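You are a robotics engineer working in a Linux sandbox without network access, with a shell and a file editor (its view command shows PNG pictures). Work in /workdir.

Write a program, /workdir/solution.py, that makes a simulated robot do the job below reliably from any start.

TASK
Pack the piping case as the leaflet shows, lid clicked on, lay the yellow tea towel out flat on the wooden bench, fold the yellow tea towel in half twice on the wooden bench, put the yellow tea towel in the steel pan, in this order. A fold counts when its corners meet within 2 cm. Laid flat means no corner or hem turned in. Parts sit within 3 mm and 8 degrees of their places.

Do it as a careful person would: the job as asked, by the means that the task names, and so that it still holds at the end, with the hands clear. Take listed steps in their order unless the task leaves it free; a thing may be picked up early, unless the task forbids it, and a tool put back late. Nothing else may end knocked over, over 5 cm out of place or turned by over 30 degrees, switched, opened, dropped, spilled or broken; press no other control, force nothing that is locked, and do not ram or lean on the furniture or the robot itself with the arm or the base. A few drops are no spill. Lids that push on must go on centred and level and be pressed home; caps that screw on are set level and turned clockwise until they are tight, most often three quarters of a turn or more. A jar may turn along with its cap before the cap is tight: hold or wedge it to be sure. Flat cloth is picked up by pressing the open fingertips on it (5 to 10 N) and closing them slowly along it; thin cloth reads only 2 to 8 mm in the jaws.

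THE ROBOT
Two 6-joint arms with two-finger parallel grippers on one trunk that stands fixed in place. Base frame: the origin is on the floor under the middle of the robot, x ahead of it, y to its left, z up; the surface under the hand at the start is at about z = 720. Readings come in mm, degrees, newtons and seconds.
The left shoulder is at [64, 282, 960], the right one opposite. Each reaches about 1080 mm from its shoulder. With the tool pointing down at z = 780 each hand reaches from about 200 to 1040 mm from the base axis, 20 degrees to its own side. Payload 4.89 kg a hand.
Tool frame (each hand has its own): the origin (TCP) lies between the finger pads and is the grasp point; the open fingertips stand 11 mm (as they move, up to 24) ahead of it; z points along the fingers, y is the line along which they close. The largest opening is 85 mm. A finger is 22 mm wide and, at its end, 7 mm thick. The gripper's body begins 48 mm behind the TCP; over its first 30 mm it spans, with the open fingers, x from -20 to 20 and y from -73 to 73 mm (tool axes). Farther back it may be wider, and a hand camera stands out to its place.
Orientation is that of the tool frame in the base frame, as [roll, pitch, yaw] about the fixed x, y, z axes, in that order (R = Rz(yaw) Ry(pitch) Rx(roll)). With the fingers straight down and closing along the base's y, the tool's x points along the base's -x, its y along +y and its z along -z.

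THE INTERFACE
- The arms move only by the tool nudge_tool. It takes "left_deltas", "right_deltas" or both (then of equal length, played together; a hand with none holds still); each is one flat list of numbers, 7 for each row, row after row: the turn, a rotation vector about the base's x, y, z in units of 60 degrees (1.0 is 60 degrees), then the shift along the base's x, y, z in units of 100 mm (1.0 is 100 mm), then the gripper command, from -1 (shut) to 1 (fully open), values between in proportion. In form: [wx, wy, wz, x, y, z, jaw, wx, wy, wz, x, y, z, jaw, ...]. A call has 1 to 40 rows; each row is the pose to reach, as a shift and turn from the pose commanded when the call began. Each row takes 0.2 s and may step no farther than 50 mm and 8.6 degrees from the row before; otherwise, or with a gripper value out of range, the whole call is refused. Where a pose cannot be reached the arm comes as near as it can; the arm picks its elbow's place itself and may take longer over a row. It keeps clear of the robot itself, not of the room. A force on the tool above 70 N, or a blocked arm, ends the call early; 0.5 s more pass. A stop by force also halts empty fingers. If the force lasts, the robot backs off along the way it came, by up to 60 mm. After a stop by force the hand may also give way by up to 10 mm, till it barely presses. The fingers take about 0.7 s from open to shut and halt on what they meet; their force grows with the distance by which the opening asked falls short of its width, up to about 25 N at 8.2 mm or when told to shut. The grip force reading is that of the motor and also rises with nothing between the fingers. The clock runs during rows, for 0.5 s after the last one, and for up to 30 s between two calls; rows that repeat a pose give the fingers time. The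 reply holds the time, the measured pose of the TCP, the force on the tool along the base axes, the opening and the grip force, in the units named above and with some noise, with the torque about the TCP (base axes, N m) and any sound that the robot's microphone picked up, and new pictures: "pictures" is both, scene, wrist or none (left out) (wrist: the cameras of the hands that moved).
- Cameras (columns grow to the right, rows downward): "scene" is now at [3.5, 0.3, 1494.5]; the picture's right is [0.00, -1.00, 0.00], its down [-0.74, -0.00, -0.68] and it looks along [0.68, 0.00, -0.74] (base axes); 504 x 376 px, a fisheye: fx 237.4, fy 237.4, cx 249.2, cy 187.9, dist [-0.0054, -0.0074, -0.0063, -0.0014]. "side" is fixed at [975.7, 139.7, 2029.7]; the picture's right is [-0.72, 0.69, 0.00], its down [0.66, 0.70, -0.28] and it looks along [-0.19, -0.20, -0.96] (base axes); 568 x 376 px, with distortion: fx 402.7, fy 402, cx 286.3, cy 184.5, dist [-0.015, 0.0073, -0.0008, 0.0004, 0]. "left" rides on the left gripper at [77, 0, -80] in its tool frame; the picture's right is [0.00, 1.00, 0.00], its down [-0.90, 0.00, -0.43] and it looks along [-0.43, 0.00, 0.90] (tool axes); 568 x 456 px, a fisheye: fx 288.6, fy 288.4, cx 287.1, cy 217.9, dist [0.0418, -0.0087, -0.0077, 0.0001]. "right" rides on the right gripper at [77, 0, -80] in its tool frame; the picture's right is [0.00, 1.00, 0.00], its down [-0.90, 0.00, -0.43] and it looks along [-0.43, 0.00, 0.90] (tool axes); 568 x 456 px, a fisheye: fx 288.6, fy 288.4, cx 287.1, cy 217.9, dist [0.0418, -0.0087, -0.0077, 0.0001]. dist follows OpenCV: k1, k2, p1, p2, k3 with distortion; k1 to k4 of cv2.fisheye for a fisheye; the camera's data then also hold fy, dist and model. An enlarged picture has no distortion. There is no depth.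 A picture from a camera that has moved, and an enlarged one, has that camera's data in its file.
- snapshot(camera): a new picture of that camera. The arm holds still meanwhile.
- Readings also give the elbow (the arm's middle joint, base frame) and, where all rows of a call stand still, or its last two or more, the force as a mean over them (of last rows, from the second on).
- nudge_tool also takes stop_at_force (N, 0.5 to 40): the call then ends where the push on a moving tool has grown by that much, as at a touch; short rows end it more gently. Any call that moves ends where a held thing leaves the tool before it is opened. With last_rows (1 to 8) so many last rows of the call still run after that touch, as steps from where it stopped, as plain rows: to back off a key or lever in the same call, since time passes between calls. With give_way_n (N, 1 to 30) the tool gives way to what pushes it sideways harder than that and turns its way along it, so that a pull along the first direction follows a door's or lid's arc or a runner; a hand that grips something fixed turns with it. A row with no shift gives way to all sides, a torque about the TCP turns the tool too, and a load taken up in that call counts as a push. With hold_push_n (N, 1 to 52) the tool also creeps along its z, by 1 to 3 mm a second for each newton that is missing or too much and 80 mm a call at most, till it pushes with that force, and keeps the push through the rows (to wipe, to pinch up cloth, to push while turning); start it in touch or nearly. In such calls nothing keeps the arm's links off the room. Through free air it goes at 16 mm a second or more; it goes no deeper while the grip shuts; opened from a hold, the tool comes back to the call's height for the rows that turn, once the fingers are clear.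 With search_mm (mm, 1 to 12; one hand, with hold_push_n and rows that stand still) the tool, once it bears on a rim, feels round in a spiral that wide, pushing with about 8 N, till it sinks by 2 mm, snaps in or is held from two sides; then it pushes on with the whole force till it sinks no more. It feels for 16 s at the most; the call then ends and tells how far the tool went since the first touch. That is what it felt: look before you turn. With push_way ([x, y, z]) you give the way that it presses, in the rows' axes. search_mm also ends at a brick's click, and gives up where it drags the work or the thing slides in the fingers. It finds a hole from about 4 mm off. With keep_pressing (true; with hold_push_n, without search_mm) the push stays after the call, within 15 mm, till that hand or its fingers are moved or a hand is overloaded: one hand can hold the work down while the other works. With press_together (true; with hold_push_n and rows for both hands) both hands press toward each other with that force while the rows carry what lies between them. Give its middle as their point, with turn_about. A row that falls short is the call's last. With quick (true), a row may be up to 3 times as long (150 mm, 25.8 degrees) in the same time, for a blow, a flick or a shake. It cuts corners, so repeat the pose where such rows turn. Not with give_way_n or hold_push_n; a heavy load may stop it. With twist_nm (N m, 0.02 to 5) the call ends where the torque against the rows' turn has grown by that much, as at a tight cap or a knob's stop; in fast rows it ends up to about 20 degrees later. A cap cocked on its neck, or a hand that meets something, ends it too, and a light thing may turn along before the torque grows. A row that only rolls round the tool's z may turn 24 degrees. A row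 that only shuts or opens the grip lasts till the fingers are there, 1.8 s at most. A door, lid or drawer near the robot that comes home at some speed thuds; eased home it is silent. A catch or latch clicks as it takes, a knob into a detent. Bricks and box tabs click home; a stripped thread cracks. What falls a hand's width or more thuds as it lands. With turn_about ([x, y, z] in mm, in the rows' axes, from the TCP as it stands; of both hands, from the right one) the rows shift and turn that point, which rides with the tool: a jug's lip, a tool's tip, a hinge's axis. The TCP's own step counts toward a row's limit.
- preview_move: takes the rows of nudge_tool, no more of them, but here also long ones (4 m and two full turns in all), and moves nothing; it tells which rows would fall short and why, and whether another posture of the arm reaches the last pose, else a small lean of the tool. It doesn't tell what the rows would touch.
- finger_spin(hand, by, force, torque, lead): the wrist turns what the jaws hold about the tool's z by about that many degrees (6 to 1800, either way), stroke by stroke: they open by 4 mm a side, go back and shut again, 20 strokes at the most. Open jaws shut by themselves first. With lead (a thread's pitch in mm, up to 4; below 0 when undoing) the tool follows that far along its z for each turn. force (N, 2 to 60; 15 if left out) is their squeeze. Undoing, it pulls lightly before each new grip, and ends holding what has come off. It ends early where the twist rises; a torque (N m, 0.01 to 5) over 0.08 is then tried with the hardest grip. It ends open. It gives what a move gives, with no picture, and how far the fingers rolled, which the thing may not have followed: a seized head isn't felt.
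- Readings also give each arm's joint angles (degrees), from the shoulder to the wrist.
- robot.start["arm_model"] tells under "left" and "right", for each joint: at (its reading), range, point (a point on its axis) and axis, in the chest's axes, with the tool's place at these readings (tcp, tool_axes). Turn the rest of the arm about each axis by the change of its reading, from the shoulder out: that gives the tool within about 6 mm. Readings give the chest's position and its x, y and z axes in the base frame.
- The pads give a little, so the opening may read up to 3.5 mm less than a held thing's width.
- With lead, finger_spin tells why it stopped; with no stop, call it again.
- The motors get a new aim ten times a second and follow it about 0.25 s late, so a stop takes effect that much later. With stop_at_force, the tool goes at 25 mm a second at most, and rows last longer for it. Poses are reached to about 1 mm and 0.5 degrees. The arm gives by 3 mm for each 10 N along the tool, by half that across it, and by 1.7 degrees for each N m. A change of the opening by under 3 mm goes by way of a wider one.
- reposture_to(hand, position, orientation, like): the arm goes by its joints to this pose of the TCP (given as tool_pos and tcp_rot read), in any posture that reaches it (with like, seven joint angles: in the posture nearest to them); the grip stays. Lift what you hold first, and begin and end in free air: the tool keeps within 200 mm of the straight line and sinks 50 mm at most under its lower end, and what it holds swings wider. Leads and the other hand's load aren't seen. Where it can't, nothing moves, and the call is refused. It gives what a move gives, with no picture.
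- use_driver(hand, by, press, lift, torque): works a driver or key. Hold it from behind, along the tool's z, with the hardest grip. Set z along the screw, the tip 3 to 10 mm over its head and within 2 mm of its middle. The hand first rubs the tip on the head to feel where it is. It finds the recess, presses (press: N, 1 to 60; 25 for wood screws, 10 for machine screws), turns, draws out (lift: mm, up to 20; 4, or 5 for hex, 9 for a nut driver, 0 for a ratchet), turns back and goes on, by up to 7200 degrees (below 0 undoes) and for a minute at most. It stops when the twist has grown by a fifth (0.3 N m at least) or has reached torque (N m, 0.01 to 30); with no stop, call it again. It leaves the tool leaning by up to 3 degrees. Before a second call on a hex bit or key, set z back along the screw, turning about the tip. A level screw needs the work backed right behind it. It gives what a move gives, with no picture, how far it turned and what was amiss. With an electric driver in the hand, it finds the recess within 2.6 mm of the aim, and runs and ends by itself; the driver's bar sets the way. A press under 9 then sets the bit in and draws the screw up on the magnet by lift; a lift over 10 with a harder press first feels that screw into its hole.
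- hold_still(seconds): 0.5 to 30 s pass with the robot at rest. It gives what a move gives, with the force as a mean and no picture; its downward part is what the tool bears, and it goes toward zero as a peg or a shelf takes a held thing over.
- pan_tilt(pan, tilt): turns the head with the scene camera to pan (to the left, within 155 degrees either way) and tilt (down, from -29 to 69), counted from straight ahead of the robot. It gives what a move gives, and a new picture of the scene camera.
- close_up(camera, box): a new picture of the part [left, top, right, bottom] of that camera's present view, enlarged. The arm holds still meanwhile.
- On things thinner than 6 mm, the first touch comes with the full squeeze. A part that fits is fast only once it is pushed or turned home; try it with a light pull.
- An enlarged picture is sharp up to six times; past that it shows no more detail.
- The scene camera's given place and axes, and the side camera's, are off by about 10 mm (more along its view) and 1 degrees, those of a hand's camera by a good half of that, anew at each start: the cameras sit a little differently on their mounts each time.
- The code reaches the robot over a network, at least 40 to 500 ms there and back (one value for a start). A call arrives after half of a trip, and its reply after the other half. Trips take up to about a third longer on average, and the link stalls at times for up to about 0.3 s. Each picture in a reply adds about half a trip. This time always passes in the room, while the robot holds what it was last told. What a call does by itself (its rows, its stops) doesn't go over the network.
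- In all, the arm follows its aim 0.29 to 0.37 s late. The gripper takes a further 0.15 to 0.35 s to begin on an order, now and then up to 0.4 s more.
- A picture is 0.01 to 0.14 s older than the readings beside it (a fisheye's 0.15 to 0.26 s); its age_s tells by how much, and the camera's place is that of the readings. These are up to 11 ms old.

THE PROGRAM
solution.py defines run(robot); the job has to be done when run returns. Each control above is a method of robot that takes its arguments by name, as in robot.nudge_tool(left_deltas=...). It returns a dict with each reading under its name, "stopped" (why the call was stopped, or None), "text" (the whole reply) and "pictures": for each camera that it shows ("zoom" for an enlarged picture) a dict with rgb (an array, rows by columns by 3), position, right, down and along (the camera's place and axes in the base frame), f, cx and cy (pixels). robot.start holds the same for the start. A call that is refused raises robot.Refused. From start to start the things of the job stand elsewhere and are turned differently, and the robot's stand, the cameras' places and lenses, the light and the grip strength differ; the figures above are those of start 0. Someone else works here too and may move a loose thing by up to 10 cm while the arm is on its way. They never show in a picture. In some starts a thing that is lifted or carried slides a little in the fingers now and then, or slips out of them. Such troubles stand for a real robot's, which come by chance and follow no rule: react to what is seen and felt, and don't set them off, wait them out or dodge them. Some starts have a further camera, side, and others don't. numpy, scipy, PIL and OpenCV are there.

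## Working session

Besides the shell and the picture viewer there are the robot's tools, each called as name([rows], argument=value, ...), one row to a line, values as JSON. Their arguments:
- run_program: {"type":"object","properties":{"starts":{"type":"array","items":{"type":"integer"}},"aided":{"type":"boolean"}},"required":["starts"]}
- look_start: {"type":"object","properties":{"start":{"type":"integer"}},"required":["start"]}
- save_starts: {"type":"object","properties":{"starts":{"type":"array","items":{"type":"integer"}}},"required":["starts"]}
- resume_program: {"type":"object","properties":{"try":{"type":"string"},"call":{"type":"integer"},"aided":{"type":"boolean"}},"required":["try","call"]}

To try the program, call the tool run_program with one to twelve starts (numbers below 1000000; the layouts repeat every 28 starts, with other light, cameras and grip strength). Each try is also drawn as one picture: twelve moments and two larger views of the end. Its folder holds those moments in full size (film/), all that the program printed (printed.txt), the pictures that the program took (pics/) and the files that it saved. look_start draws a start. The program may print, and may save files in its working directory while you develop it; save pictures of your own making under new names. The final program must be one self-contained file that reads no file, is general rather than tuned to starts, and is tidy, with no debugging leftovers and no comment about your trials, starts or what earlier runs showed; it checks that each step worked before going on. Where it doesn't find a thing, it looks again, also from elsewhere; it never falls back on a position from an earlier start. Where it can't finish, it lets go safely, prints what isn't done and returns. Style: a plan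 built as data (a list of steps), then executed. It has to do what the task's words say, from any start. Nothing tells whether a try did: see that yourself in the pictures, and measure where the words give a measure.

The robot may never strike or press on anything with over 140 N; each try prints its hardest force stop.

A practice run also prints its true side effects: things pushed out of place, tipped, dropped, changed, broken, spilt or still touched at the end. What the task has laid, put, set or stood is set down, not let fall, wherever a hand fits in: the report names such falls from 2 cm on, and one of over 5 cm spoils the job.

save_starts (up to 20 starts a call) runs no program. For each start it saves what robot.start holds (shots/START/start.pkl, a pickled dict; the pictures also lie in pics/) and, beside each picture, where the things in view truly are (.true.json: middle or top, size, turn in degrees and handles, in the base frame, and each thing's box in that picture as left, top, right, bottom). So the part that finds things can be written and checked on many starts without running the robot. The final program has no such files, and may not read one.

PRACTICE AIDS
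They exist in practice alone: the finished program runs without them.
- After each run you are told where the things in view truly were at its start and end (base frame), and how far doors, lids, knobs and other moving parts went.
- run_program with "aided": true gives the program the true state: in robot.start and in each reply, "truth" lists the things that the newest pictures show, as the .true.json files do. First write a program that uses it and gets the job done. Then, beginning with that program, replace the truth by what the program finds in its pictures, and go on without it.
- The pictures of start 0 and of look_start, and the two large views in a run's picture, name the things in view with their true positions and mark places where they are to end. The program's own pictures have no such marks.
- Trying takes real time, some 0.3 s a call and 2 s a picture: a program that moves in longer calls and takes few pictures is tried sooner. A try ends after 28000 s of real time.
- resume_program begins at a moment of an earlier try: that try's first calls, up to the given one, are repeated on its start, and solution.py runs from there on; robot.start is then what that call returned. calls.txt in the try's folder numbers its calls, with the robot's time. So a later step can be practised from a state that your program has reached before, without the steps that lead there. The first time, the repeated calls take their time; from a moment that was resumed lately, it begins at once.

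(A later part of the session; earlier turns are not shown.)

```bash
cd /workdir; cat src/c_body.py; cat exp/cloth.py; cat exp/full.py; cat exp/rec.py
```

```text
# ---------------------------------------------------------------- keeping clear of things

@dataclass
class Box:
    pose: Pose
    size: np.ndarray

    @staticmethod
    def standing(xy, yaw, size, floor):
        return Box(Pose(at_height(xy, floor + size[2] / 2), turn(UP, yaw)), np.array(size, float))

    @property
    def yaw(self):
        return bearing(self.pose.r[:, 0])

    @property
    def top(self):
        return self.pose.p[2] + self.size[2] / 2

    def distance(self, points):
        """Signed distance of points from the box."""
        beyond = np.abs(self.pose.to_local(points)) - self.size / 2
        return np.linalg.norm(np.maximum(beyond, 0), axis=-1) + np.minimum(beyond.max(-1), 0)

    def plan_distance(self, points):
        """Signed distance from the box's outline, seen from above."""
        beyond = np.abs((np.asarray(points)[..., :2] - self.pose.p[:2]) @ self.pose.r[:2, :2]) - self.size[:2] / 2
        return np.linalg.norm(np.maximum(beyond, 0), axis=-1) + np.minimum(beyond.max(-1), 0)

    def corners(self, margin=0.0):
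        signs = np.array([[x, y, z] for x in (-1, 1) for y in (-1, 1) for z in (-1, 1)])
        return self.pose.to_base(signs * (self.size / 2 + margin))

    def outline(self, z=None):
        signs = np.array([[1, 1, 1], [-1, 1, 1], [-1, -1, 1], [1, -1, 1]])
        corners = self.pose.to_base(signs * self.size / 2)
        if z is not None:
            corners[:, 2] = z
        return corners


class Tray(Box):
    """A box that is open at the top."""

    def distance(self, points):
        return np.maximum(super().distance(points), -self.plan_distance(points) - 10)


@dataclass
class Cone:
    """A round thing, straight up to its shoulder and tapering from there; the pose is that of its foot."""

    pose: Pose
    radius: float
    shoulder: float
    height: float
    nose: float

    @property
    def axis(self):
        return self.pose.r[:, 2]

    @property
    def middle(self):
        return self.pose.advanced(self.height / 2).p

    def distance(self, points):
        local = self.pose.to_local(points)
        aside, along = np.hypot(local[..., 0], local[..., 1]) - self.radius, local[..., 2]
        slope = math.atan2(self.radius - self.nose, self.height - self.shoulder)
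        aside = np.maximum(aside, aside * math.cos(slope) + (along - self.shoulder) * math.sin(slope))
        along = np.maximum(-along, along - self.height)
        return np.hypot(np.maximum(aside, 0), np.maximum(along, 0)) + np.minimum(np.maximum(aside, along), 0)

    def plan_distance(self, points):
        spread = self.radius + self.height / 4 * np.linalg.norm(self.axis[:2])
        return np.linalg.norm(np.asarray(points)[..., :2] - self.middle[:2], axis=-1) - spread

    def corners(self, margin=0.0):
        return self.pose.to_base(np.vstack([circle(self.radius + margin, -margin), circle(self.radius + margin, self.shoulder),
                                            circle(self.nose + margin, self.height + margin, 12)]))


def hand_spheres(opening):
    """The gripper and its camera as rows of x, y, z, radius in the tool frame."""
    end, half = finger_reach(opening), opening / 2
    finger = [(x, half + 3.5, end - 4.5, 4.5) for x in (-7, 0, 7)]
    finger += [(x, half + y, end - back, r) for x in (-6, 6) for y, back, r in ((5, 16, 5.5), (6, 29, 6.5))]
    finger += [(0, half + 9, end - 45, 12), (0, 22 + 0.8 * half, end - 62, 16), (0, 41 + 0.36 * half, -70, 20),
               (0, 14, -72, 23), (22, 18, -94, 24), (-22, 18, -94, 24)]
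    camera = [(80, 9, -88, 19), (80, -9, -88, 19), (52, 0, -104, 16)]
    stem = [(0, 0, -108, 38), (0, 0, -140, 39), (0, 0, -172, 40), (0, 0, -205, 42)]
    return np.array(finger + [(x, -y, z, r) for x, y, z, r in finger] + camera + stem, float)


def body_spheres(arm, poses, opening, load=()):
    """Centres (poses, spheres, 3) and radii of a whole arm; `load` holds spheres that ride with the tool."""
    p, r = stacked(poses)
    riding = np.vstack([hand_spheres(opening), np.reshape(load, (-1, 4))])
    centres, radii = [np.einsum("nij,sj->nsi", r, riding[:, :3]) + p[:, None]], [riding[:, 3]]
    places = arm.solve(p, r)[2]
    for first, last, shares, radius in ((0, 1, np.linspace(0, 1, 7), 66), (2, 3, np.linspace(0, 1, 9), 50),
                                        (3, 4, (0.4, 0.8, 1.15), 46), (4, 5, (0.5, 1.0, 1.2), 46)):
        for share in shares:
            centres.append(places[:, None, first] * (1 - share) + places[:, None, last] * share)
            radii.append([radius])
    return np.concatenate(centres, 1), np.concatenate(radii)


def gap_between(first, second):
    """For each pose, the least gap between two sets of spheres, leaving out the small ones."""
    (a, ra), (b, rb) = first, second
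    a, ra, b, rb = a[:, ra > 6], ra[ra > 6], b[:, rb > 6], rb[rb > 6]
    squares = np.sum(a * a, 2)[:, :, None] + np.sum(b * b, 2)[:, None] - 2 * a @ b.transpose(0, 2, 1)
    return (np.sqrt(np.maximum(squares, 0)) - ra[:, None] - rb).min((1, 2))
import os,re,random
START=int(re.search(r'start(\d+)',os.getcwd()).group(1)) if 'start' in os.getcwd() else 0
CAP=2900; AGAIN=1700; SKIP=True
V=dict(back=0,creep=36,taut=1.5,ease=0,shake=0,lean1=50*(START%2),lean2=50)
G={}; RND=random.Random(START)
class TimeUp(BaseException): pass
_log=log
def tlog(robot,what):
    t=robot.truth.get('yellow tea towel')
    if t:
        C=np.array(t['own_corners']); D=cdist(C,C)
        _log('TRUTH',what,'open',t['lies_open'],'top',t['top_z'],'corners',C.astype(int).tolist(),'d01,32,03,12,02,13',np.round([D[0,1],D[3,2],D[0,3],D[1,2],D[0,2],D[1,3]]).astype(int).tolist())
def peek(what):
    rig=G['rig']; robot=rig.robot; robot.tag=what; robot.truth.pop('yellow tea towel',None)
    tips=np.array([rig.fingertips(h) for h in HANDS]); mid=tips.mean(0)
    try:
        if what!='laid':
            if 'head' not in G: G['head']=rig.look('scene')
            c=G['head'].project(mid-UP*140); r=min(237*330/np.linalg.norm(mid-UP*140-[0,0,1494]),150); c=np.clip(c,r,np.array([503,375])-r)
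            robot.close_up(camera='scene',box=[int(c[0]-r),int(c[1]-r),int(c[0]+r),int(c[1]+r)])
        if what in('taut','laid'):
            for h in HANDS: robot.snapshot(camera=h)
    except robot.Refused as e: _log('peek refused',e)
    tlog(robot,what); _log('  tips',tips.astype(int).tolist()); robot.tag=''
def log(*a):
    if a[0]=='VARY':
        V.update(back=RND.random()<.5,creep=RND.choice([36,14]),taut=RND.choice([1.5,4.5]),shake=RND.random()<.5); V['ease']=4*(V['taut']>2)
        return _log('VARY',f"b{int(V['back'])} c{V['creep']} t{V['taut']} s{int(V['shake'])}")
    if a[0]=='PEEK': return G and a[1] and peek(a[1])
    _log(*a)
_run=run
def run(robot):
    import traceback
    robot=Rec(robot); ow=ClothHands.watch; ol=Rig.look; op=Packer.pack_tip; of=Folder.put_in_pan
    def watch(self,place=None):
        G['rig']=self.rig; robot.tag='watch'; c=ow(self,place); tlog(robot,'watch'); robot.tag=''; return c
    def look(self,camera):
        if time.time()-robot.t0>CAP: raise TimeUp()
        return ol(self,camera)
    def pack_tip(self,colour):
        t=self.things.get(colour)
        if SKIP and t is not None and self.scene.bench.pose.to_local(t.pose.p)[1]>235: return
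        op(self,colour)
    def put_in_pan(self):
        if time.time()-robot.t0<AGAIN: raise Missed('once more, for practice')
        of(self)
    ClothHands.watch=watch; Rig.look=look; Packer.pack_tip=pack_tip; Folder.put_in_pan=put_in_pan
    try: _run(robot)
    except TimeUp: log('TIMEUP'); print('TIMEUP')
    except Exception: log(traceback.format_exc()); print('CRASH')
_exec=execute
def execute(plan,let_go,restarts=6):
    left=_exec(plan,let_go,restarts)
    return left[:1]+_exec(plan[-4:],let_go,restarts) if 4<len(left)<len(plan) else left
import os,re
START=int(re.search(r'start(\d+)',os.getcwd()).group(1)) if 'start' in os.getcwd() else 0
VARIANT=0
CAP=2300
class TimeUp(BaseException): pass
def tlog(robot,what):
    t=robot.truth.get('yellow tea towel')
    if t:
        C=np.array(t['own_corners']); D=cdist(C,C)
        log('TRUTH',what,'open',t['lies_open'],'top',t['top_z'],'corners',C.astype(int).tolist(),'d01,32,03,12,02,13',np.round([D[0,1],D[3,2],D[0,3],D[1,2],D[0,2],D[1,3]]).astype(int).tolist())
_run=run
def run(robot):
    import traceback
    robot=Rec(robot); ow=ClothHands.watch; ol=Rig.look; log('VARIANT',VARIANT,os.getcwd())
    def watch(self,place=None):
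        robot.tag='watch'; c=ow(self,place); tlog(robot,'watch'); robot.tag=''; return c
    def look(self,camera):
        if time.time()-robot.t0>CAP: raise TimeUp()
        return ol(self,camera)
    ClothHands.watch=watch; Rig.look=look
    try: _run(robot)
    except TimeUp: log('TIMEUP'); print('TIMEUP')
    except Exception: log(traceback.format_exc()); print('CRASH')
_exec=execute
def execute(plan,let_go,restarts=4):
    left=_exec(plan,let_go,restarts)
    return left[:1]+_exec(plan[-4:],let_go,restarts) if 4<len(left)<len(plan) else left

# ======== development only: logs every call, keeps readings beside pictures
import json as _json
_LOG=[]
def log(*a):
    if not _LOG: _LOG.append(open('log.txt','a'))
    print(*a,file=_LOG[0],flush=True)
def _js(o): return o.tolist() if hasattr(o,'tolist') else str(o)
class Rec:
    def __init__(s,robot):
        s._r=robot; s.start=robot.start; s.Refused=robot.Refused; s.truth={}; s.n=0; s.tag=''; s.last=robot.start; s.t0=time.time()
        s._take(robot.start); s.f=open('shots.jsonl','a')
    def _take(s,r):
        tr=r.get('truth')
        if tr:
            for t in (tr['things'] if isinstance(tr,dict) else tr): s.truth[t['name']]=t
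        if 'left_tool_pos' in r: s.last=r
    def __getattr__(s,name):
        def call(**kw):
            t=time.time(); r=getattr(s._r,name)(**kw); s._take(r)
            if name!='preview_move': s.n+=1
            hands=[h for h in HANDS if h+'_deltas' in kw]
            odd=[f'{k}:{str(v)[:90]}' for k,v in r.items() if not k.startswith(('left_','right_','left joints','right joints','chest','head','stopped')) and k not in('text','pictures','time','truth')]
            log(f"#{s.n} t{r.get('time',0):.0f} r{time.time()-s.t0:.0f} {name[:5]}",kw.get('camera',''),*[f"{h[0]}{len(kw[h+'_deltas'])//7} {r[h+'_tool_pos']} F{r.get(h+'_mean force',r[h+'_ft_force'])} w{r[h+'_gripper_width']} g{r[h+'_finger_force']}" for h in hands],(r.get('stopped') or '')[:60],*odd)
            for cam,p in (r.get('pictures') or {}).items():
                print(_json.dumps(dict(n=s.n,cam=cam,camera=kw.get('camera',cam),tag=s.tag,pic={k:v for k,v in p.items() if k!='rgb'},reading={k:v for k,v in s.last.items() if k.startswith(('left_','right_'))},truth=s.truth),default=_js),file=s.f,flush=True)
            return r
        return call
```

```bash
cd /workdir; cat src/i_plan.py src/j_hands.py
```

```text
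# ---------------------------------------------------------------- planning how the hands lead the cloth

HOVER = 85.0
RELEASE_OPENING = 46.0
HELD_WIDTH = 0.8
ONE_LAYER, TWO_LAYERS, FOUR_LAYERS = (1.5, 3.4), (2.85, FULL_OPENING), (3.0, FULL_OPENING)
LEANS = rotation(np.outer(np.arange(-40.0, 41.0, 10.0), [0, 1, 0]))
SKEWED_LEANS = np.vstack([turn(UP, skew) @ LEANS for skew in (0, -20, 20, -40, 40)])
TILTS = rotation([np.zeros(3)] + [heading(360 * k / count) * tilt for tilt, count in ((12, 8), (24, 12), (36, 12), (48, 12), (60, 12))
                                  for k in range(count)])


class Unreachable(Blocked):
    """No plan was found, and nothing has moved."""


@dataclass
class Aim:
    """Where a hand's fingertips are to be. The ridge of cloth between them runs along `yaw`, out to the cloth's edge,
    and the hand leans about it by the angle `lean`.

    In a pinch with an `anchor`, the finger on that side stays where it is, on the cloth, and the other comes from beside the cloth.
    A pinch presses with `force`, and has the layers that it is meant to take if its `thickness` is in this range.
    """

    point: np.ndarray
    yaw: float
    opening: float = 0.0
    pinching: bool = False
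    anchor: np.ndarray = None
    thickness: tuple = (ONE_LAYER[0], FULL_OPENING)
    lean: float = 0.0
    force: float = 7.0
    may_skew: bool = False

    @staticmethod
    def of(tool, flip):
        """The aim that a shut hand meets in this pose."""
        upright = Rotation.align_vectors([-UP], [tool.r[:, 2]])[0].as_matrix() @ tool.r
        return Aim(tool.advanced(finger_reach(0)).p, bearing(-upright[:, 0]) - flip)

    def tools(self, flip):
        """The tool poses that will do, as arrays, and a cost for each; `flip` tells on which side the camera is."""
        wished = turn(heading(self.yaw), self.lean) @ level_frame(self.point, self.yaw + flip).r * [-1, 1, -1]
        r = wished @ (SKEWED_LEANS if self.may_skew else LEANS if self.pinching else TILTS)
        off_lean, tilt = np.degrees([np.arcsin(abs(r[:, :, 2] @ wished[:, 1])), np.arccos(np.clip(r[:, :, 2] @ wished[:, 2], -1, 1))])
        first_touch = r[:, :, 0] * np.clip(-4 * r[:, 2:, 0], -1, 1) * [8, 8, 0] * self.pinching
        lift = 11 * abs(r[:, 2, 0]) + (self.opening / 2 + 7) * abs(r[:, 2, 1])
        p = self.point - first_touch + UP * lift[:, None] - r[:, :, 2] * finger_reach(self.opening)
        if self.lean:
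            return p, r, 0.12 * tilt + off_lean * (1.2 if self.opening else 0.3)
        skew = np.degrees(np.arccos(np.clip(r[:, :, 1] @ wished[:, 1], -1, 1)))
        return p, r, tilt * (0.5 + tilt / 40 if self.opening else 0.12) + 3.5 * skew * self.may_skew


@dataclass
class Hang:
    """How cloth hangs from the hands. For each hand: how far to the left of the middle it is, and which way its
    ridge points, both as seen along the way in which the cloth is laid. If it is loose, it is drawn taut first."""

    holds: dict
    drop: float
    loose: bool = False

    @staticmethod
    def pairs(span, ridge, drop, loose=False):
        """The two ways in which the hands can share a pair of holds."""
        return [Hang({"left": (side * span / 2, side * ridge), "right": (-side * span / 2, -side * ridge)}, drop, loose)
                for side in (1, -1)]

    @property
    def span(self):
        return sum(abs(left) for left, _ in self.holds.values())

    def spanning(self, span):
        return Hang({hand: (np.sign(left) * span / 2, ridge) for hand, (left, ridge) in self.holds.items()}, self.drop)

    def station(self, frame, opening=0.0, pinching=False, lean=0.0):
        return {hand: Aim(frame.to_base([0, left, 0]), bearing(frame.r[:, 0]) + ridge, opening, pinching, lean=lean * np.sign(ridge))
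                for hand, (left, ridge) in self.holds.items()}

    def lifting(self, start, middle, goal):
        """Stations from the aims at the start, by way of a point over the cloth's middle, to the frame in which it hangs."""
        hands = sorted(start, key=lambda hand: self.holds[hand][0])
        across = start[hands[-1]].point - start[hands[0]].point
        first = bearing(across) - 90 if len(hands) == 2 else start[hands[0]].yaw - self.holds[hands[0]][1]
        swing = wrap(bearing(goal.r[:, 0]) - first)
        carried = self.spanning(min(np.linalg.norm(across), self.span) - 10 * self.loose)
        clear = min(min(aim.point[2] for aim in start.values()) + 50, middle[2])
        stations = [{hand: Aim(at_height(aim.point, max(aim.point[2], clear)), aim.yaw) for hand, aim in start.items()}]
        for share in np.linspace(0, 1, int(max(abs(swing) / 28, dist(middle, goal.p) / 170)) + 2):
            holds = {hand: (left, ridge + (1 - share) * wrap(start[hand].yaw - first - ridge))
                     for hand, (left, ridge) in carried.holds.items()}
            stations.append(Hang(holds, self.drop).station(level_frame(middle + (goal.p - middle) * share, first + swing * share)))
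        return stations


@dataclass
class Lay:
    """A way to lay hanging cloth down: its lower end comes to rest at the frame's origin, and the hands go along x.

    The cloth comes down `run_in` mm short of the origin, which may be beyond the bench's edge, and is drawn along from
    its first touch, lest its end be turned under. So much of it as is `heaped` is let straight down first. The hands end
    at `height`. Hands that `lean` ahead spare the layers of a fold the bend that shifts them. A hem that leads is set down
    backwards, with the fingers pointing ahead, so that it does not come to lie under the cloth.
    """

    frame: Pose
    cost: float
    run_in: float
    height: float
    over_edge: bool = False
    heaped: float = 0.0
    hem_leads: bool = False
    lean: float = 0.0

    @property
    def opening(self):
        """How far the fingers open at the end."""
        return 22.0 if self.lean else RELEASE_OPENING

    def at(self, ahead, left=0.0, up=0.0, turned=0.0):
        return level_frame(self.frame.to_base([ahead, left, up]), bearing(self.frame.r[:, 0]) + turned)

    def path(self, drop):
        low, top, drop = self.height, drop * 1.06 + 16, drop - self.heaped
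        end = drop - low * (0.35 + 0.65 * low / drop)
        if self.over_edge:
            meeting = (0.5 if self.hem_leads else 0.12) * drop
            down = [(-self.run_in, (drop + meeting) / 2), (-self.run_in, meeting), (0.45 * drop, 0.1 * drop + 25 * self.hem_leads)]
        else:
            down = [(-0.6 * self.run_in, drop), (0.12 * drop - 0.2 * self.run_in, 0.88 * drop), (0.45 * drop, 0.57 * drop),
                    (min(0.8 * drop, drop - low), 0.22 * drop)]
        down = [(ahead, max(up, low)) for ahead, up in [(-self.run_in, top)] + down]
        last = [(end - 0.06 * drop, low + 0.04 * drop), (end, low)]
        if self.hem_leads:
            last = [(end, low + 32), (end - 0.3 * V['back'], low + 10), (end - V['back'], low), (end - V['back'], low)]
        return [self.at(ahead, 0, up) for ahead, up in down + last]

    def stations(self, hang):
        *path, last = self.path(hang.drop)
        leans = [0.0] * (len(path) - 3) + [-V['hem']] * 3 if self.hem_leads else [0.0] + [self.lean] * (len(path) - 1)
        return [*(hang.station(frame, lean=lean) for frame, lean in zip(path, leans)),
                hang.station(last, self.opening * (self.height < 40), lean=self.lean)]

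    def leaving(self, hang):
        """The station to which leaning hands draw back from the cloth."""
        back = self.path(hang.drop)[-1].shifted(self.frame.r @ turn([0, 1, 0], self.lean) @ UP * 28)
        return [hang.station(back, self.opening, lean=self.lean)] if self.lean else []


@dataclass
class Scheme:
    """One way to take the cloth up and lay it down again. Of the `sequels`, which are stations, one has to be possible after it."""

    cost: float
    pinches: dict
    hang: Hang
    lay: Lay
    sequels: list
    at_corners: bool = False
    flips: dict = None
    lifting: dict = None
    laying: dict = None
    leaving: dict = None


class Planner:
    """Chooses how the hands tilt along their stations, so that both reach them and keep clear of all things and of each other."""

    IGNORED = ("bench", "towel")
    ROOM_GAP = 9.0

    def __init__(self, rig):
        self.rig = rig

    def reachable(self, hand, aim, flip):
        """Of an aim's tool poses, or of one fixed pose: those in reach, their costs and their joint angles."""
        arm, fixed = self.rig.arms[hand], isinstance(aim, Pose)
        p, r, costs = (*stacked([aim]), np.zeros(1)) if fixed else aim.tools(flip)
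        joints, fits, _ = arm.solve(p, r)
        if not fixed and aim.pinching:
            fits &= arm.solve(p + UP * HOVER, r)[1]
        spare = np.minimum(joints - arm.low, arm.high - joints)
        costs = costs + np.maximum([0, 0, 10, 0, 10, 45] - spare, 0) @ [0, 0, 1.5, 0, 0.5, 0.12]
        fits |= fixed
        return p[fits], r[fits], costs[fits], joints[fits]

    def estimate(self, stations):
        """A cost by reach alone, with each camera on the side of its own arm."""
        total = 0.0
        for hand, aim in (item for station in stations for item in station.items()):
            flip = 180 * (heading(aim.yaw) @ (aim.point - self.rig.arms[hand].base) < 0)
            total += self.reachable(hand, aim, flip)[2].min(initial=np.inf) if np.isfinite(total) else 0
        return total

    def choices(self, hand, station, flip):
        """The tool poses, costs, joint angles and spheres among which a hand can choose at a station."""
        rig = self.rig
        aim = station.get(hand) or (rig.resting_pose(hand) if rig.is_empty(hand) else rig.pose(hand))
        p, r, costs, joints = self.reachable(hand, aim, flip)
        poses = [Pose(*pose) for pose in zip(p, r)]
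        if poses and isinstance(aim, Aim):
            gaps = rig.clearance(hand, poses, aim.opening, ignore=self.IGNORED)
            costs = costs + np.where(gaps > self.ROOM_GAP, np.maximum(24 - gaps, 0), np.inf)
        keep = [k for k in np.argsort(costs)[:26] if np.isfinite(costs[k])]
        poses = [poses[k] for k in keep]
        return keep and (poses, costs[keep], joints[keep], body_spheres(rig.arms[hand], poses, getattr(aim, "opening", 0.0)))

    @staticmethod
    def gap_costs(first, second):
        (a, ra), (b, rb) = [(centres[:, radii > 15], radii[radii > 15]) for centres, radii in (first, second)]
        apart = cdist(a.reshape(-1, 3), b.reshape(-1, 3)).reshape(len(a), len(ra), len(b), len(rb))
        gaps = ((apart - rb).min(3) - ra[:, None]).min(1)
        return np.where(gaps > 22, 0.5 * np.maximum(55 - gaps, 0), np.inf)

    def solve(self, layers):
        """The least cost of a way through the stations' choices, and each hand's poses on it."""
        links, total = [], None
        for before, layer in zip([None] + layers, layers):
            costs = layer[0][1][:, None] + layer[1][1] + self.gap_costs(layer[0][3], layer[1][3])
            if before:
                steps = []
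                for (old, _, old_joints, _), (new, _, new_joints, _) in zip(before, layer):
                    old, new = stacked(old)[1], stacked(new)[1]
                    tilting, buckling = cdist(old[:, :, 2], new[:, :, 2]), abs(old[:, None, 2, 0] - new[:, 2, 0])
                    rolls = abs(old_joints[:, None, 5] - new_joints[:, 5]) < 130
                    steps.append(np.where(rolls, 10 * tilting + 30 * tilting ** 2 + 20 * buckling, np.inf))
                halfway = total[:, :, None] + steps[1]
                whole = halfway.min(1)[:, None] + steps[0][:, :, None]
                links.append((whole.argmin(0), halfway.argmin(1)))
                costs += whole.min(0)
            total = costs
            if not np.isfinite(total.min()):
                return np.inf, None
        picks = [np.unravel_index(np.argmin(total), total.shape)]
        for left, right in links[::-1]:
            picks.insert(0, (left[picks[0]], right[left[picks[0]], picks[0][1]]))
        return total.min(), {hand: [layer[k][0][pick[k]] for layer, pick in zip(layers, picks)] for k, hand in enumerate(HANDS)}

    def is_clear(self, tracks, hands):
        """Whether these hands can also pass between their stations."""
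        rig = self.rig
        legs = np.max([[dist(a.p, b.p) for a, b in zip(track, track[1:])] for track in tracks.values()], 0)
        paths = {hand: [a.toward(b, share) for a, b, leg in zip(track, track[1:], legs) for share in np.linspace(0, 1, 4 + int(leg / 25))[1:]]
                 for hand, track in tracks.items()}
        if not len(legs):
            return True
        return gap_between(*(body_spheres(rig.arms[hand], paths[hand], 0.0) for hand in HANDS)).min() > 8 and all(
            rig.arms[hand].follows(paths[hand]) and rig.clearance(hand, paths[hand], 0.0, ignore=self.IGNORED).min() > self.ROOM_GAP - 2
            for hand in hands)

    def best_way(self, stations, flips):
        """The least cost over the flips that are still free, with the hands' poses and their flips."""
        options = {hand: [] for hand in HANDS}
        for hand in HANDS:
            for flip in [flips.get(hand, 0)] if hand in flips or hand not in stations[0] else (0, 180):
                choices = list(itertools.takewhile(bool, (self.choices(hand, station, flip) for station in stations)))
                if len(choices) == len(stations):
                    options[hand].append((flip, choices))
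        ways = [(*self.solve(list(zip(left[1], right[1]))), dict(left=left[0], right=right[0]))
                for left, right in itertools.product(*options.values())]
        for cost, tracks, chosen in sorted(ways, key=lambda way: way[0]):
            if tracks and self.is_clear(tracks, stations[0]):
                return cost, {hand: tracks[hand] for hand in stations[0]}, {hand: chosen[hand] for hand in stations[0]}
        return np.inf, None, None

    def pinching_order(self, pinches, tracks):
        """An order, the far pinch first if that will do, in which the hands can get to their pinches; None if there is none."""
        rig = self.rig
        for order in itertools.permutations(sorted(pinches, key=lambda hand: -np.linalg.norm(pinches[hand].point))):
            if len(tracks) < 2 or not order or rig.route(order[-1], tracks[order[-1]][0].shifted(UP * HOVER), rig.resting_pose(order[-1]),
                                                         tracks[other(order[-1])][0], opening=pinches[order[-1]].opening):
                return order
        return None

    def work_out(self, scheme, middle, holding):
        """The scheme with its tracks; `holding` has the flip of each hand that holds the cloth already."""
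        poses = {hand: self.rig.pose(hand) for hand in holding}
        start = {**{hand: Aim.of(poses[hand], flip) for hand, flip in holding.items()}, **scheme.pinches}
        after = min([self.best_way([sequel], {})[0] for sequel in scheme.sequels], default=0.0)
        laying = scheme.lay.stations(scheme.hang)
< truncated lines 283-319 >
...t and lays it down."""

    def __init__(self, rig, scene):
        self.rig, self.scene, self.planner = rig, scene, Planner(rig)
        self.holding, self.pinched = {}, {}

    @property
    def cloth(self):
        return self.scene.things["towel"]

    def watch(self, place=None):
        """The towel's outline. While a hand holds the towel, one picture of the given place has to do."""
        rig, views, cloth = self.rig, [], None
        place = self.cloth.middle if place is None else place
        for _ in range(1 if self.holding else 3):
            view = rig.look_at(place, 330.0 if self.holding else 440.0, [hand for hand in HANDS if hand not in self.holding], aim=12.0)
            views += [view] if view else []
            cloth = self.scene.find_towel(views) if views else None
            if cloth is None or cloth.sure.mean() > 0.995:
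                break
            place = (cloth.middle + cloth.outline[~cloth.sure].mean(0)) / 2
        if cloth is None and not self.holding:
            cloth = self.scene.find_towel(self.scene.overview())
        if cloth is None:
            raise Missed("the towel is not in sight")
        if self.scene.is_closed:
            self.scene.find_pan(views, 0.7, self.scene.things["pan"].pose.p)
            self.scene.follow_closed_case(views)
        return cloth

    def placements(self, taken, needed, wanted, turn_step, cell):
        """Frames on the bench, spread evenly, in which the `needed` rectangle is free: each with a cost that is low
        where the `wanted` one has room to spare. A rectangle is given as where it begins and ends along x, and its width."""
        def rim(begin, end, width):
            corners = np.array([[begin, -width / 2, 0], [end, -width / 2, 0], [end, width / 2, 0], [begin, width / 2, 0]])
            return np.vstack([np.linspace(a, b, 6, endpoint=False) for a, b in zip(corners, np.roll(corners, -1, 0))])

        bench, found = self.scene.bench, {}
        places = np.array([(back - BENCH[0] / 2, left, 0) for back in range(14, 470, 8) for left in range(-440, 441, 8)], float)
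        origins = bench.pose.to_base(places) * [1, 1, 0] + UP * self.scene.floor
        for yaw in bench.yaw + np.arange(0, 360, turn_step):
            axes = level_frame(np.zeros(3), yaw)
            usable = np.flatnonzero(taken.plan_distance(origins[:, None] + axes.to_base(rim(*needed))).min(1) > 4)
            spare = taken.plan_distance(origins[usable, None] + axes.to_base(rim(*wanted)))
            costs = np.clip(24 - spare.min(1), 0, 30) + 0.8 * np.clip(-spare, 0, 80).mean(1)
            for cost, k in sorted(zip(costs, usable), key=lambda entry: entry[0]):
                found.setdefault((yaw, *((places[k, :2] + [BENCH[0] / 2, cell / 2]) // cell)), (level_frame(origins[k], yaw), cost))
        return list(found.values())

    def run_in_over_edge(self, frame, width):
        """How far short of this frame hanging cloth is clear of the bench's front edge; None if that is no way to it."""
        back = self.scene.bench.pose.to_local(frame.to_base([[0, -width / 2, 0], [0, width / 2, 0]]))[:, 0] + BENCH[0] / 2
        outward = frame.r[:, 0] @ self.scene.bench.pose.r[:, 0]
        return (back.max() + 40) / outward if outward > 0.93 and back.min() < 60 else None

    # ---- pinching

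    def touch_down(self, hand, tool, opening):
        """Lowers the open fingertips till they bear; tells at which height the tool then is."""
        rig = self.rig
        rig.move({hand: [tool.shifted(UP * 18)]}, 30.0, opening, settle=1)
        rig.move({hand: [tool.shifted(UP * -8)]}, 4.0, stop_at_force=4.0)
        return rig.pose(hand).p[2]

    def nip(self, hand, tool, opening, force):
        """Presses the open fingertips on the cloth and closes them slowly; tells how thick the cloth between them is."""
        rig = self.rig
        tool = Pose(at_height(tool.p, self.touch_down(hand, tool, opening)), tool.r)
        rig.play({hand: [(tool, width) for width in (opening, *np.linspace(opening, 8, int(opening / 6)))]}, **pressing(force))
        rig.jaws([hand], 0.0, **pressing(force))
        for _ in range(3):
            if rig.squeeze(hand) < 17:
                rig.play({hand: [(rig.pose(hand).shifted(UP * 1.5), 3.5)]})
                rig.jaws([hand], 0.0)
        return rig.width(hand)

    def smooth_out(self, hand, opening, creep=np.zeros(3)):
        """Opens the fingers while they bear on the cloth, which spreads the ridge that they have made."""
        rig = self.rig
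        with contextlib.suppress(Dropped):
            rig.move({hand: [rig.pose(hand).shifted(UP * -14)]}, 3.0, stop_at_force=2.5)
            rig.play({hand: [(rig.pose(hand).shifted(creep * share), opening * share) for share in np.linspace(0, 1.2, 10).clip(0, 1)]},
                     **pressing(3.5))
        rig.jaws([hand], opening)

    def displacement(self, hand, around, radius):
        """How far the towel's outline near a point has moved since it was last watched."""
        sheet = Sheet.around(at_height(around, self.cloth.middle[2]), (2 * radius + 40,) * 2, 2.0)
        newer = Cloth.find(self.scene.without([self.rig.look(hand)], "leaflet", "case", "lid"), sheet)
        shift = newer and self.cloth.shift_to(newer, sheet.frame.p, radius)
        if shift is None:
            raise Displaced("the towel is not where it was")
        return shift

    def hover(self, hand, scheme):
        """Brings the hand over its pinch and makes sure that the towel is still there; tells the tool's pose for the pinch."""
        aim, tool = scheme.pinches[hand], scheme.lifting[hand][0]
        self.rig.travel(hand, tool.shifted(UP * HOVER), opening=aim.opening, settle=1)
        if scheme.at_corners:
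            return tool.shifted(self.displacement(hand, aim.point + heading(aim.yaw) * 20, 65.0))
        if not self.holding and np.linalg.norm(self.displacement(hand, aim.point, 230.0)) > 9:
            raise Displaced("the towel is not where it was")
        return tool

    def pinch(self, hand, aim, tool):
        """Pinches the cloth up from above; tells whether the fingers hold it."""
        rig, (least, most), harder, deeper = self.rig, aim.thickness, 0, 0
        for attempts_left in (3, 2, 1, 0):
            opening, width = aim.opening + 4 * harder, 0.0
            with contextlib.suppress(Dropped):
                width = self.nip(hand, tool.shifted(heading(aim.yaw) * -deeper), opening, aim.force + 1.4 * min(harder, 2))
                log('  PINCH',hand,3-attempts_left,width,rig.squeeze(hand),harder,aim.force)
            if width > (least if attempts_left else HELD_WIDTH) and (width < most or attempts_left < 2):
                return True
            harder, deeper = harder + (1 if width < most else -1), deeper + 4 * (width < ONE_LAYER[0])
            if rig.width(hand) > HELD_WIDTH:
                self.smooth_out(hand, opening)
            rig.jaws([hand], rig.width(hand) + 8, wait=1)
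            rig.shift(hand, UP * 25, speed=15.0)
        return False

    def gather(self, hand, aim, tool):
        """Sweeps the edges of a stack of layers against the finger that pins it, and lifts them a little;
        tells whether the fingers hold them all. If they do not, the stack is put back."""
        def pose(width, height=None):
            axes = turn(np.cross(UP, aim.anchor), -min(math.degrees(math.atan(V['step'] / (width + 7))), 12)) @ tool.r
            point = tool.advanced(finger_reach(aim.opening)).p + aim.anchor * (aim.opening - width) / 2 - axes[:, 2] * finger_reach(width)
            return Pose(at_height(point, height or point[2]), axes)

        rig, widths = self.rig, np.linspace(aim.opening, 12, int(aim.opening / 6))
        height = self.touch_down(hand, pose(aim.opening), aim.opening)
        rig.play({hand: [(pose(width, height), width) for width in (aim.opening, *widths)]}, **pressing(aim.force))
        rig.jaws([hand], 0.0, **pressing(aim.force))
        shut = rig.pose(hand)
        log('  GATHER',hand,rig.width(hand),rig.squeeze(hand))
        with contextlib.suppress(Dropped):
            rig.move({hand: [shut.shifted(UP * 20), shut.shifted(UP * 55 + aim.anchor * 12)]}, 12.0, settle=2)
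            if self.holds_all(hand, aim):
                return True
            rig.move({hand: [shut.shifted(UP * 20), shut]}, 12.0)
        rig.jaws([hand], 16.0)
        rig.move({hand: [pose(16, shut.p[2] + 2)]}, 8.0)
        rig.play({hand: [(pose(width, shut.p[2] + 2 + finger_reach(width) - finger_reach(12)), width) for width in widths[-2::-1]]})
        return False

    def holds_all(self, hand, aim):
        """Whether the bench is bare where the corner of the stack lay that the hand has just lifted."""
        view = self.rig.look(hand)
        spot = aim.point - aim.anchor * (aim.opening / 2 - 20) + heading(aim.yaw) * 18 + circle(6.0)
        bare = view.sees(spot) & (view.sample(yellow_cloth(view).astype(np.float32), view.project(spot)) < 0.5)
        log('  BARE',round(view.sees(spot).mean(),2),round(bare.mean(),2),self.rig.width(hand),np.round(spot.mean(0)).tolist())
        return self.rig.width(hand) > aim.thickness[0] and bare.sum() >= 0.7 * view.sees(spot).sum()

    def take(self, hand, scheme):
        aim = scheme.pinches[hand]
        if not (self.pinch if aim.anchor is None else self.gather)(hand, aim, self.hover(hand, scheme)):
            self.rig.rise([hand], self.scene.floor + 110)
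            raise Missed("the fingers do not get hold of the towel")
        self.holding[hand], self.pinched[hand] = scheme.flips[hand], aim.point

    def check_holds(self):
        if any(self.rig.width(hand) < HELD_WIDTH for hand in self.holding):
            raise Dropped("the towel has left the fingers")

    def smooth_corner(self, hand, onward):
        """Lets go of a corner that has come down on the free bench, and strokes it out."""
        rig = self.rig
        aim = Aim.of(rig.pose(hand), self.holding[hand])
        for creep in np.outer([1, 0.6, 0], onward * 32 + heading(aim.yaw) * 5) if aim.point[2] < self.scene.floor + 22 else ():
            ends = [rig.pose(hand).shifted(creep)]
            if self.scene.taken().plan_distance(aim.point + creep + onward * 26) > 0 and rig.arms[hand].fits(ends)[0] \
                    and rig.clearance(hand, ends, RELEASE_OPENING, ignore=Planner.IGNORED)[0] > 4:
                log('  SMOOTH',hand,round(np.linalg.norm(creep)))
                return self.smooth_out(hand, RELEASE_OPENING, creep)

    def release(self, hands, scheme=None):
        """Lets go, in the way that the scheme just followed calls for."""
        rig, lay = self.rig, scheme and scheme.lay
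        for hand in hands if lay and lay.hem_leads else ():
            self.smooth_corner(hand, lay.frame.r[:, 0])
        rig.jaws(hands, lay.opening if lay else RELEASE_OPENING, over=3, wait=1)
        self.holding = {hand: flip for hand, flip in self.holding.items() if hand not in hands}
        if lay and lay.lean:
            rig.move(scheme.leaving, 8.0)
        rig.rise(hands, max(self.scene.floor + 120, *(rig.pose(hand).p[2] + 30 for hand in hands)))

    # ---- carrying

    @property
    def span(self):
        return dist(*(self.rig.fingertips(hand) for hand in HANDS))

    def stretch(self, longest):
        """Moves the hands apart till the cloth between them is taut."""
        rig, apart = self.rig, unit(self.rig.fingertips("left") - self.rig.fingertips("right"))
        goals = {}
        for hand, side in zip(HANDS, (1, -1)):
            poses = [rig.pose(hand).shifted(apart * side * by) for by in np.linspace(0, max(longest - self.span, 10) / 2, 12)]
            usable = rig.arms[hand].fits(poses) & (rig.clearance(hand, poses, ignore=Planner.IGNORED) > 12)
            goals[hand] = [poses[int(np.argmin(np.append(usable[1:], False)))]]
        rig.move(goals, 2.5, stop_at_force=2.5)

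    def replan(self, schemes, middle, taut):
        """The first of the schemes from where the hands are now, or else the best of the others that holds the cloth alike.
        Once the cloth is taut, its span tells which of them fit it."""
        sides = {hand: np.sign(left) for hand, (left, _) in schemes[0].hang.holds.items()}
        alike = [replace(scheme, pinches={}) for scheme in schemes
                 if sides == {hand: np.sign(left) for hand, (left, _) in scheme.hang.holds.items()}]
        span = self.span if taut and len(sides) == 2 else schemes[0].hang.span
        least = min(abs(scheme.hang.span - span) for scheme in alike)
        alike = [replace(scheme, hang=scheme.hang.spanning(self.span - 2 - 2 * scheme.hang.loose)) if taut and len(sides) == 2 else scheme
                 for scheme in alike if abs(scheme.hang.span - span) < least + 1]
        scheme = abs(schemes[0].hang.span - span) < least + 1 and self.planner.work_out(alike[0], middle, self.holding)
        scheme = scheme or self.planner.choose(alike, middle, self.holding)
        if scheme is None:
            raise Blocked("there is no way to lay the towel down")
        return scheme

    def lift(self, schemes, middle, speed, spares=()):
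        """Takes the towel up, over `middle`, by the best of these schemes, and tells which that is.
        The `spares` are for the case that it turns out to hang otherwise than thought."""
        rig = self.rig
        log('VARY')
        scheme = self.planner.choose(schemes, middle, self.holding)
        if scheme is None:
            raise Unreachable("the hands have no way to take the towel")
        log('SCHEME',round(scheme.cost),{h:(np.round(a.point).astype(int).tolist(),round(a.yaw)) for h,a in scheme.pinches.items()},np.round(self.scene.bench.pose.to_local(scheme.lay.frame.p)[:2]+[347,0]),round(wrap(bearing(scheme.lay.frame.r[:,0])-self.scene.bench.yaw)),'edge' if scheme.lay.over_edge else '',scheme.lay.height,round(scheme.hang.span),{h[0]:[round(tilt_of(-q.r[:,2])) for q in scheme.lifting[h]+scheme.laying[h]] for h in scheme.lifting})
        for hand in set(HANDS) - set(scheme.lifting):
            rig.park(hand)
        for hand in scheme.pinches:
            self.take(hand, scheme)
        if scheme.pinches:
            scheme = self.replan([scheme, *schemes], middle, not scheme.hang.loose)
        rig.move(scheme.lifting, speed, settle=2)
        if scheme.hang.loose:
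            self.check_holds()
            self.stretch(max(option.hang.span for option in [scheme, *spares]) + 34)
            log('  span',round(self.span),'expected',round(scheme.hang.span))
            log('PEEK','taut')
            scheme = self.replan([scheme, *schemes, *spares], np.mean([rig.fingertips(hand) for hand in HANDS], 0), True)
            rig.move(scheme.lifting, speed, settle=1)
        self.check_holds()
        return scheme

    def lay(self, scheme, speed):
        self.rig.move(scheme.laying, speed, settle=1)
        log('PEEK','laid' if len(self.holding)==2 and scheme.lay.height<40 else '')
        self.check_holds()
```

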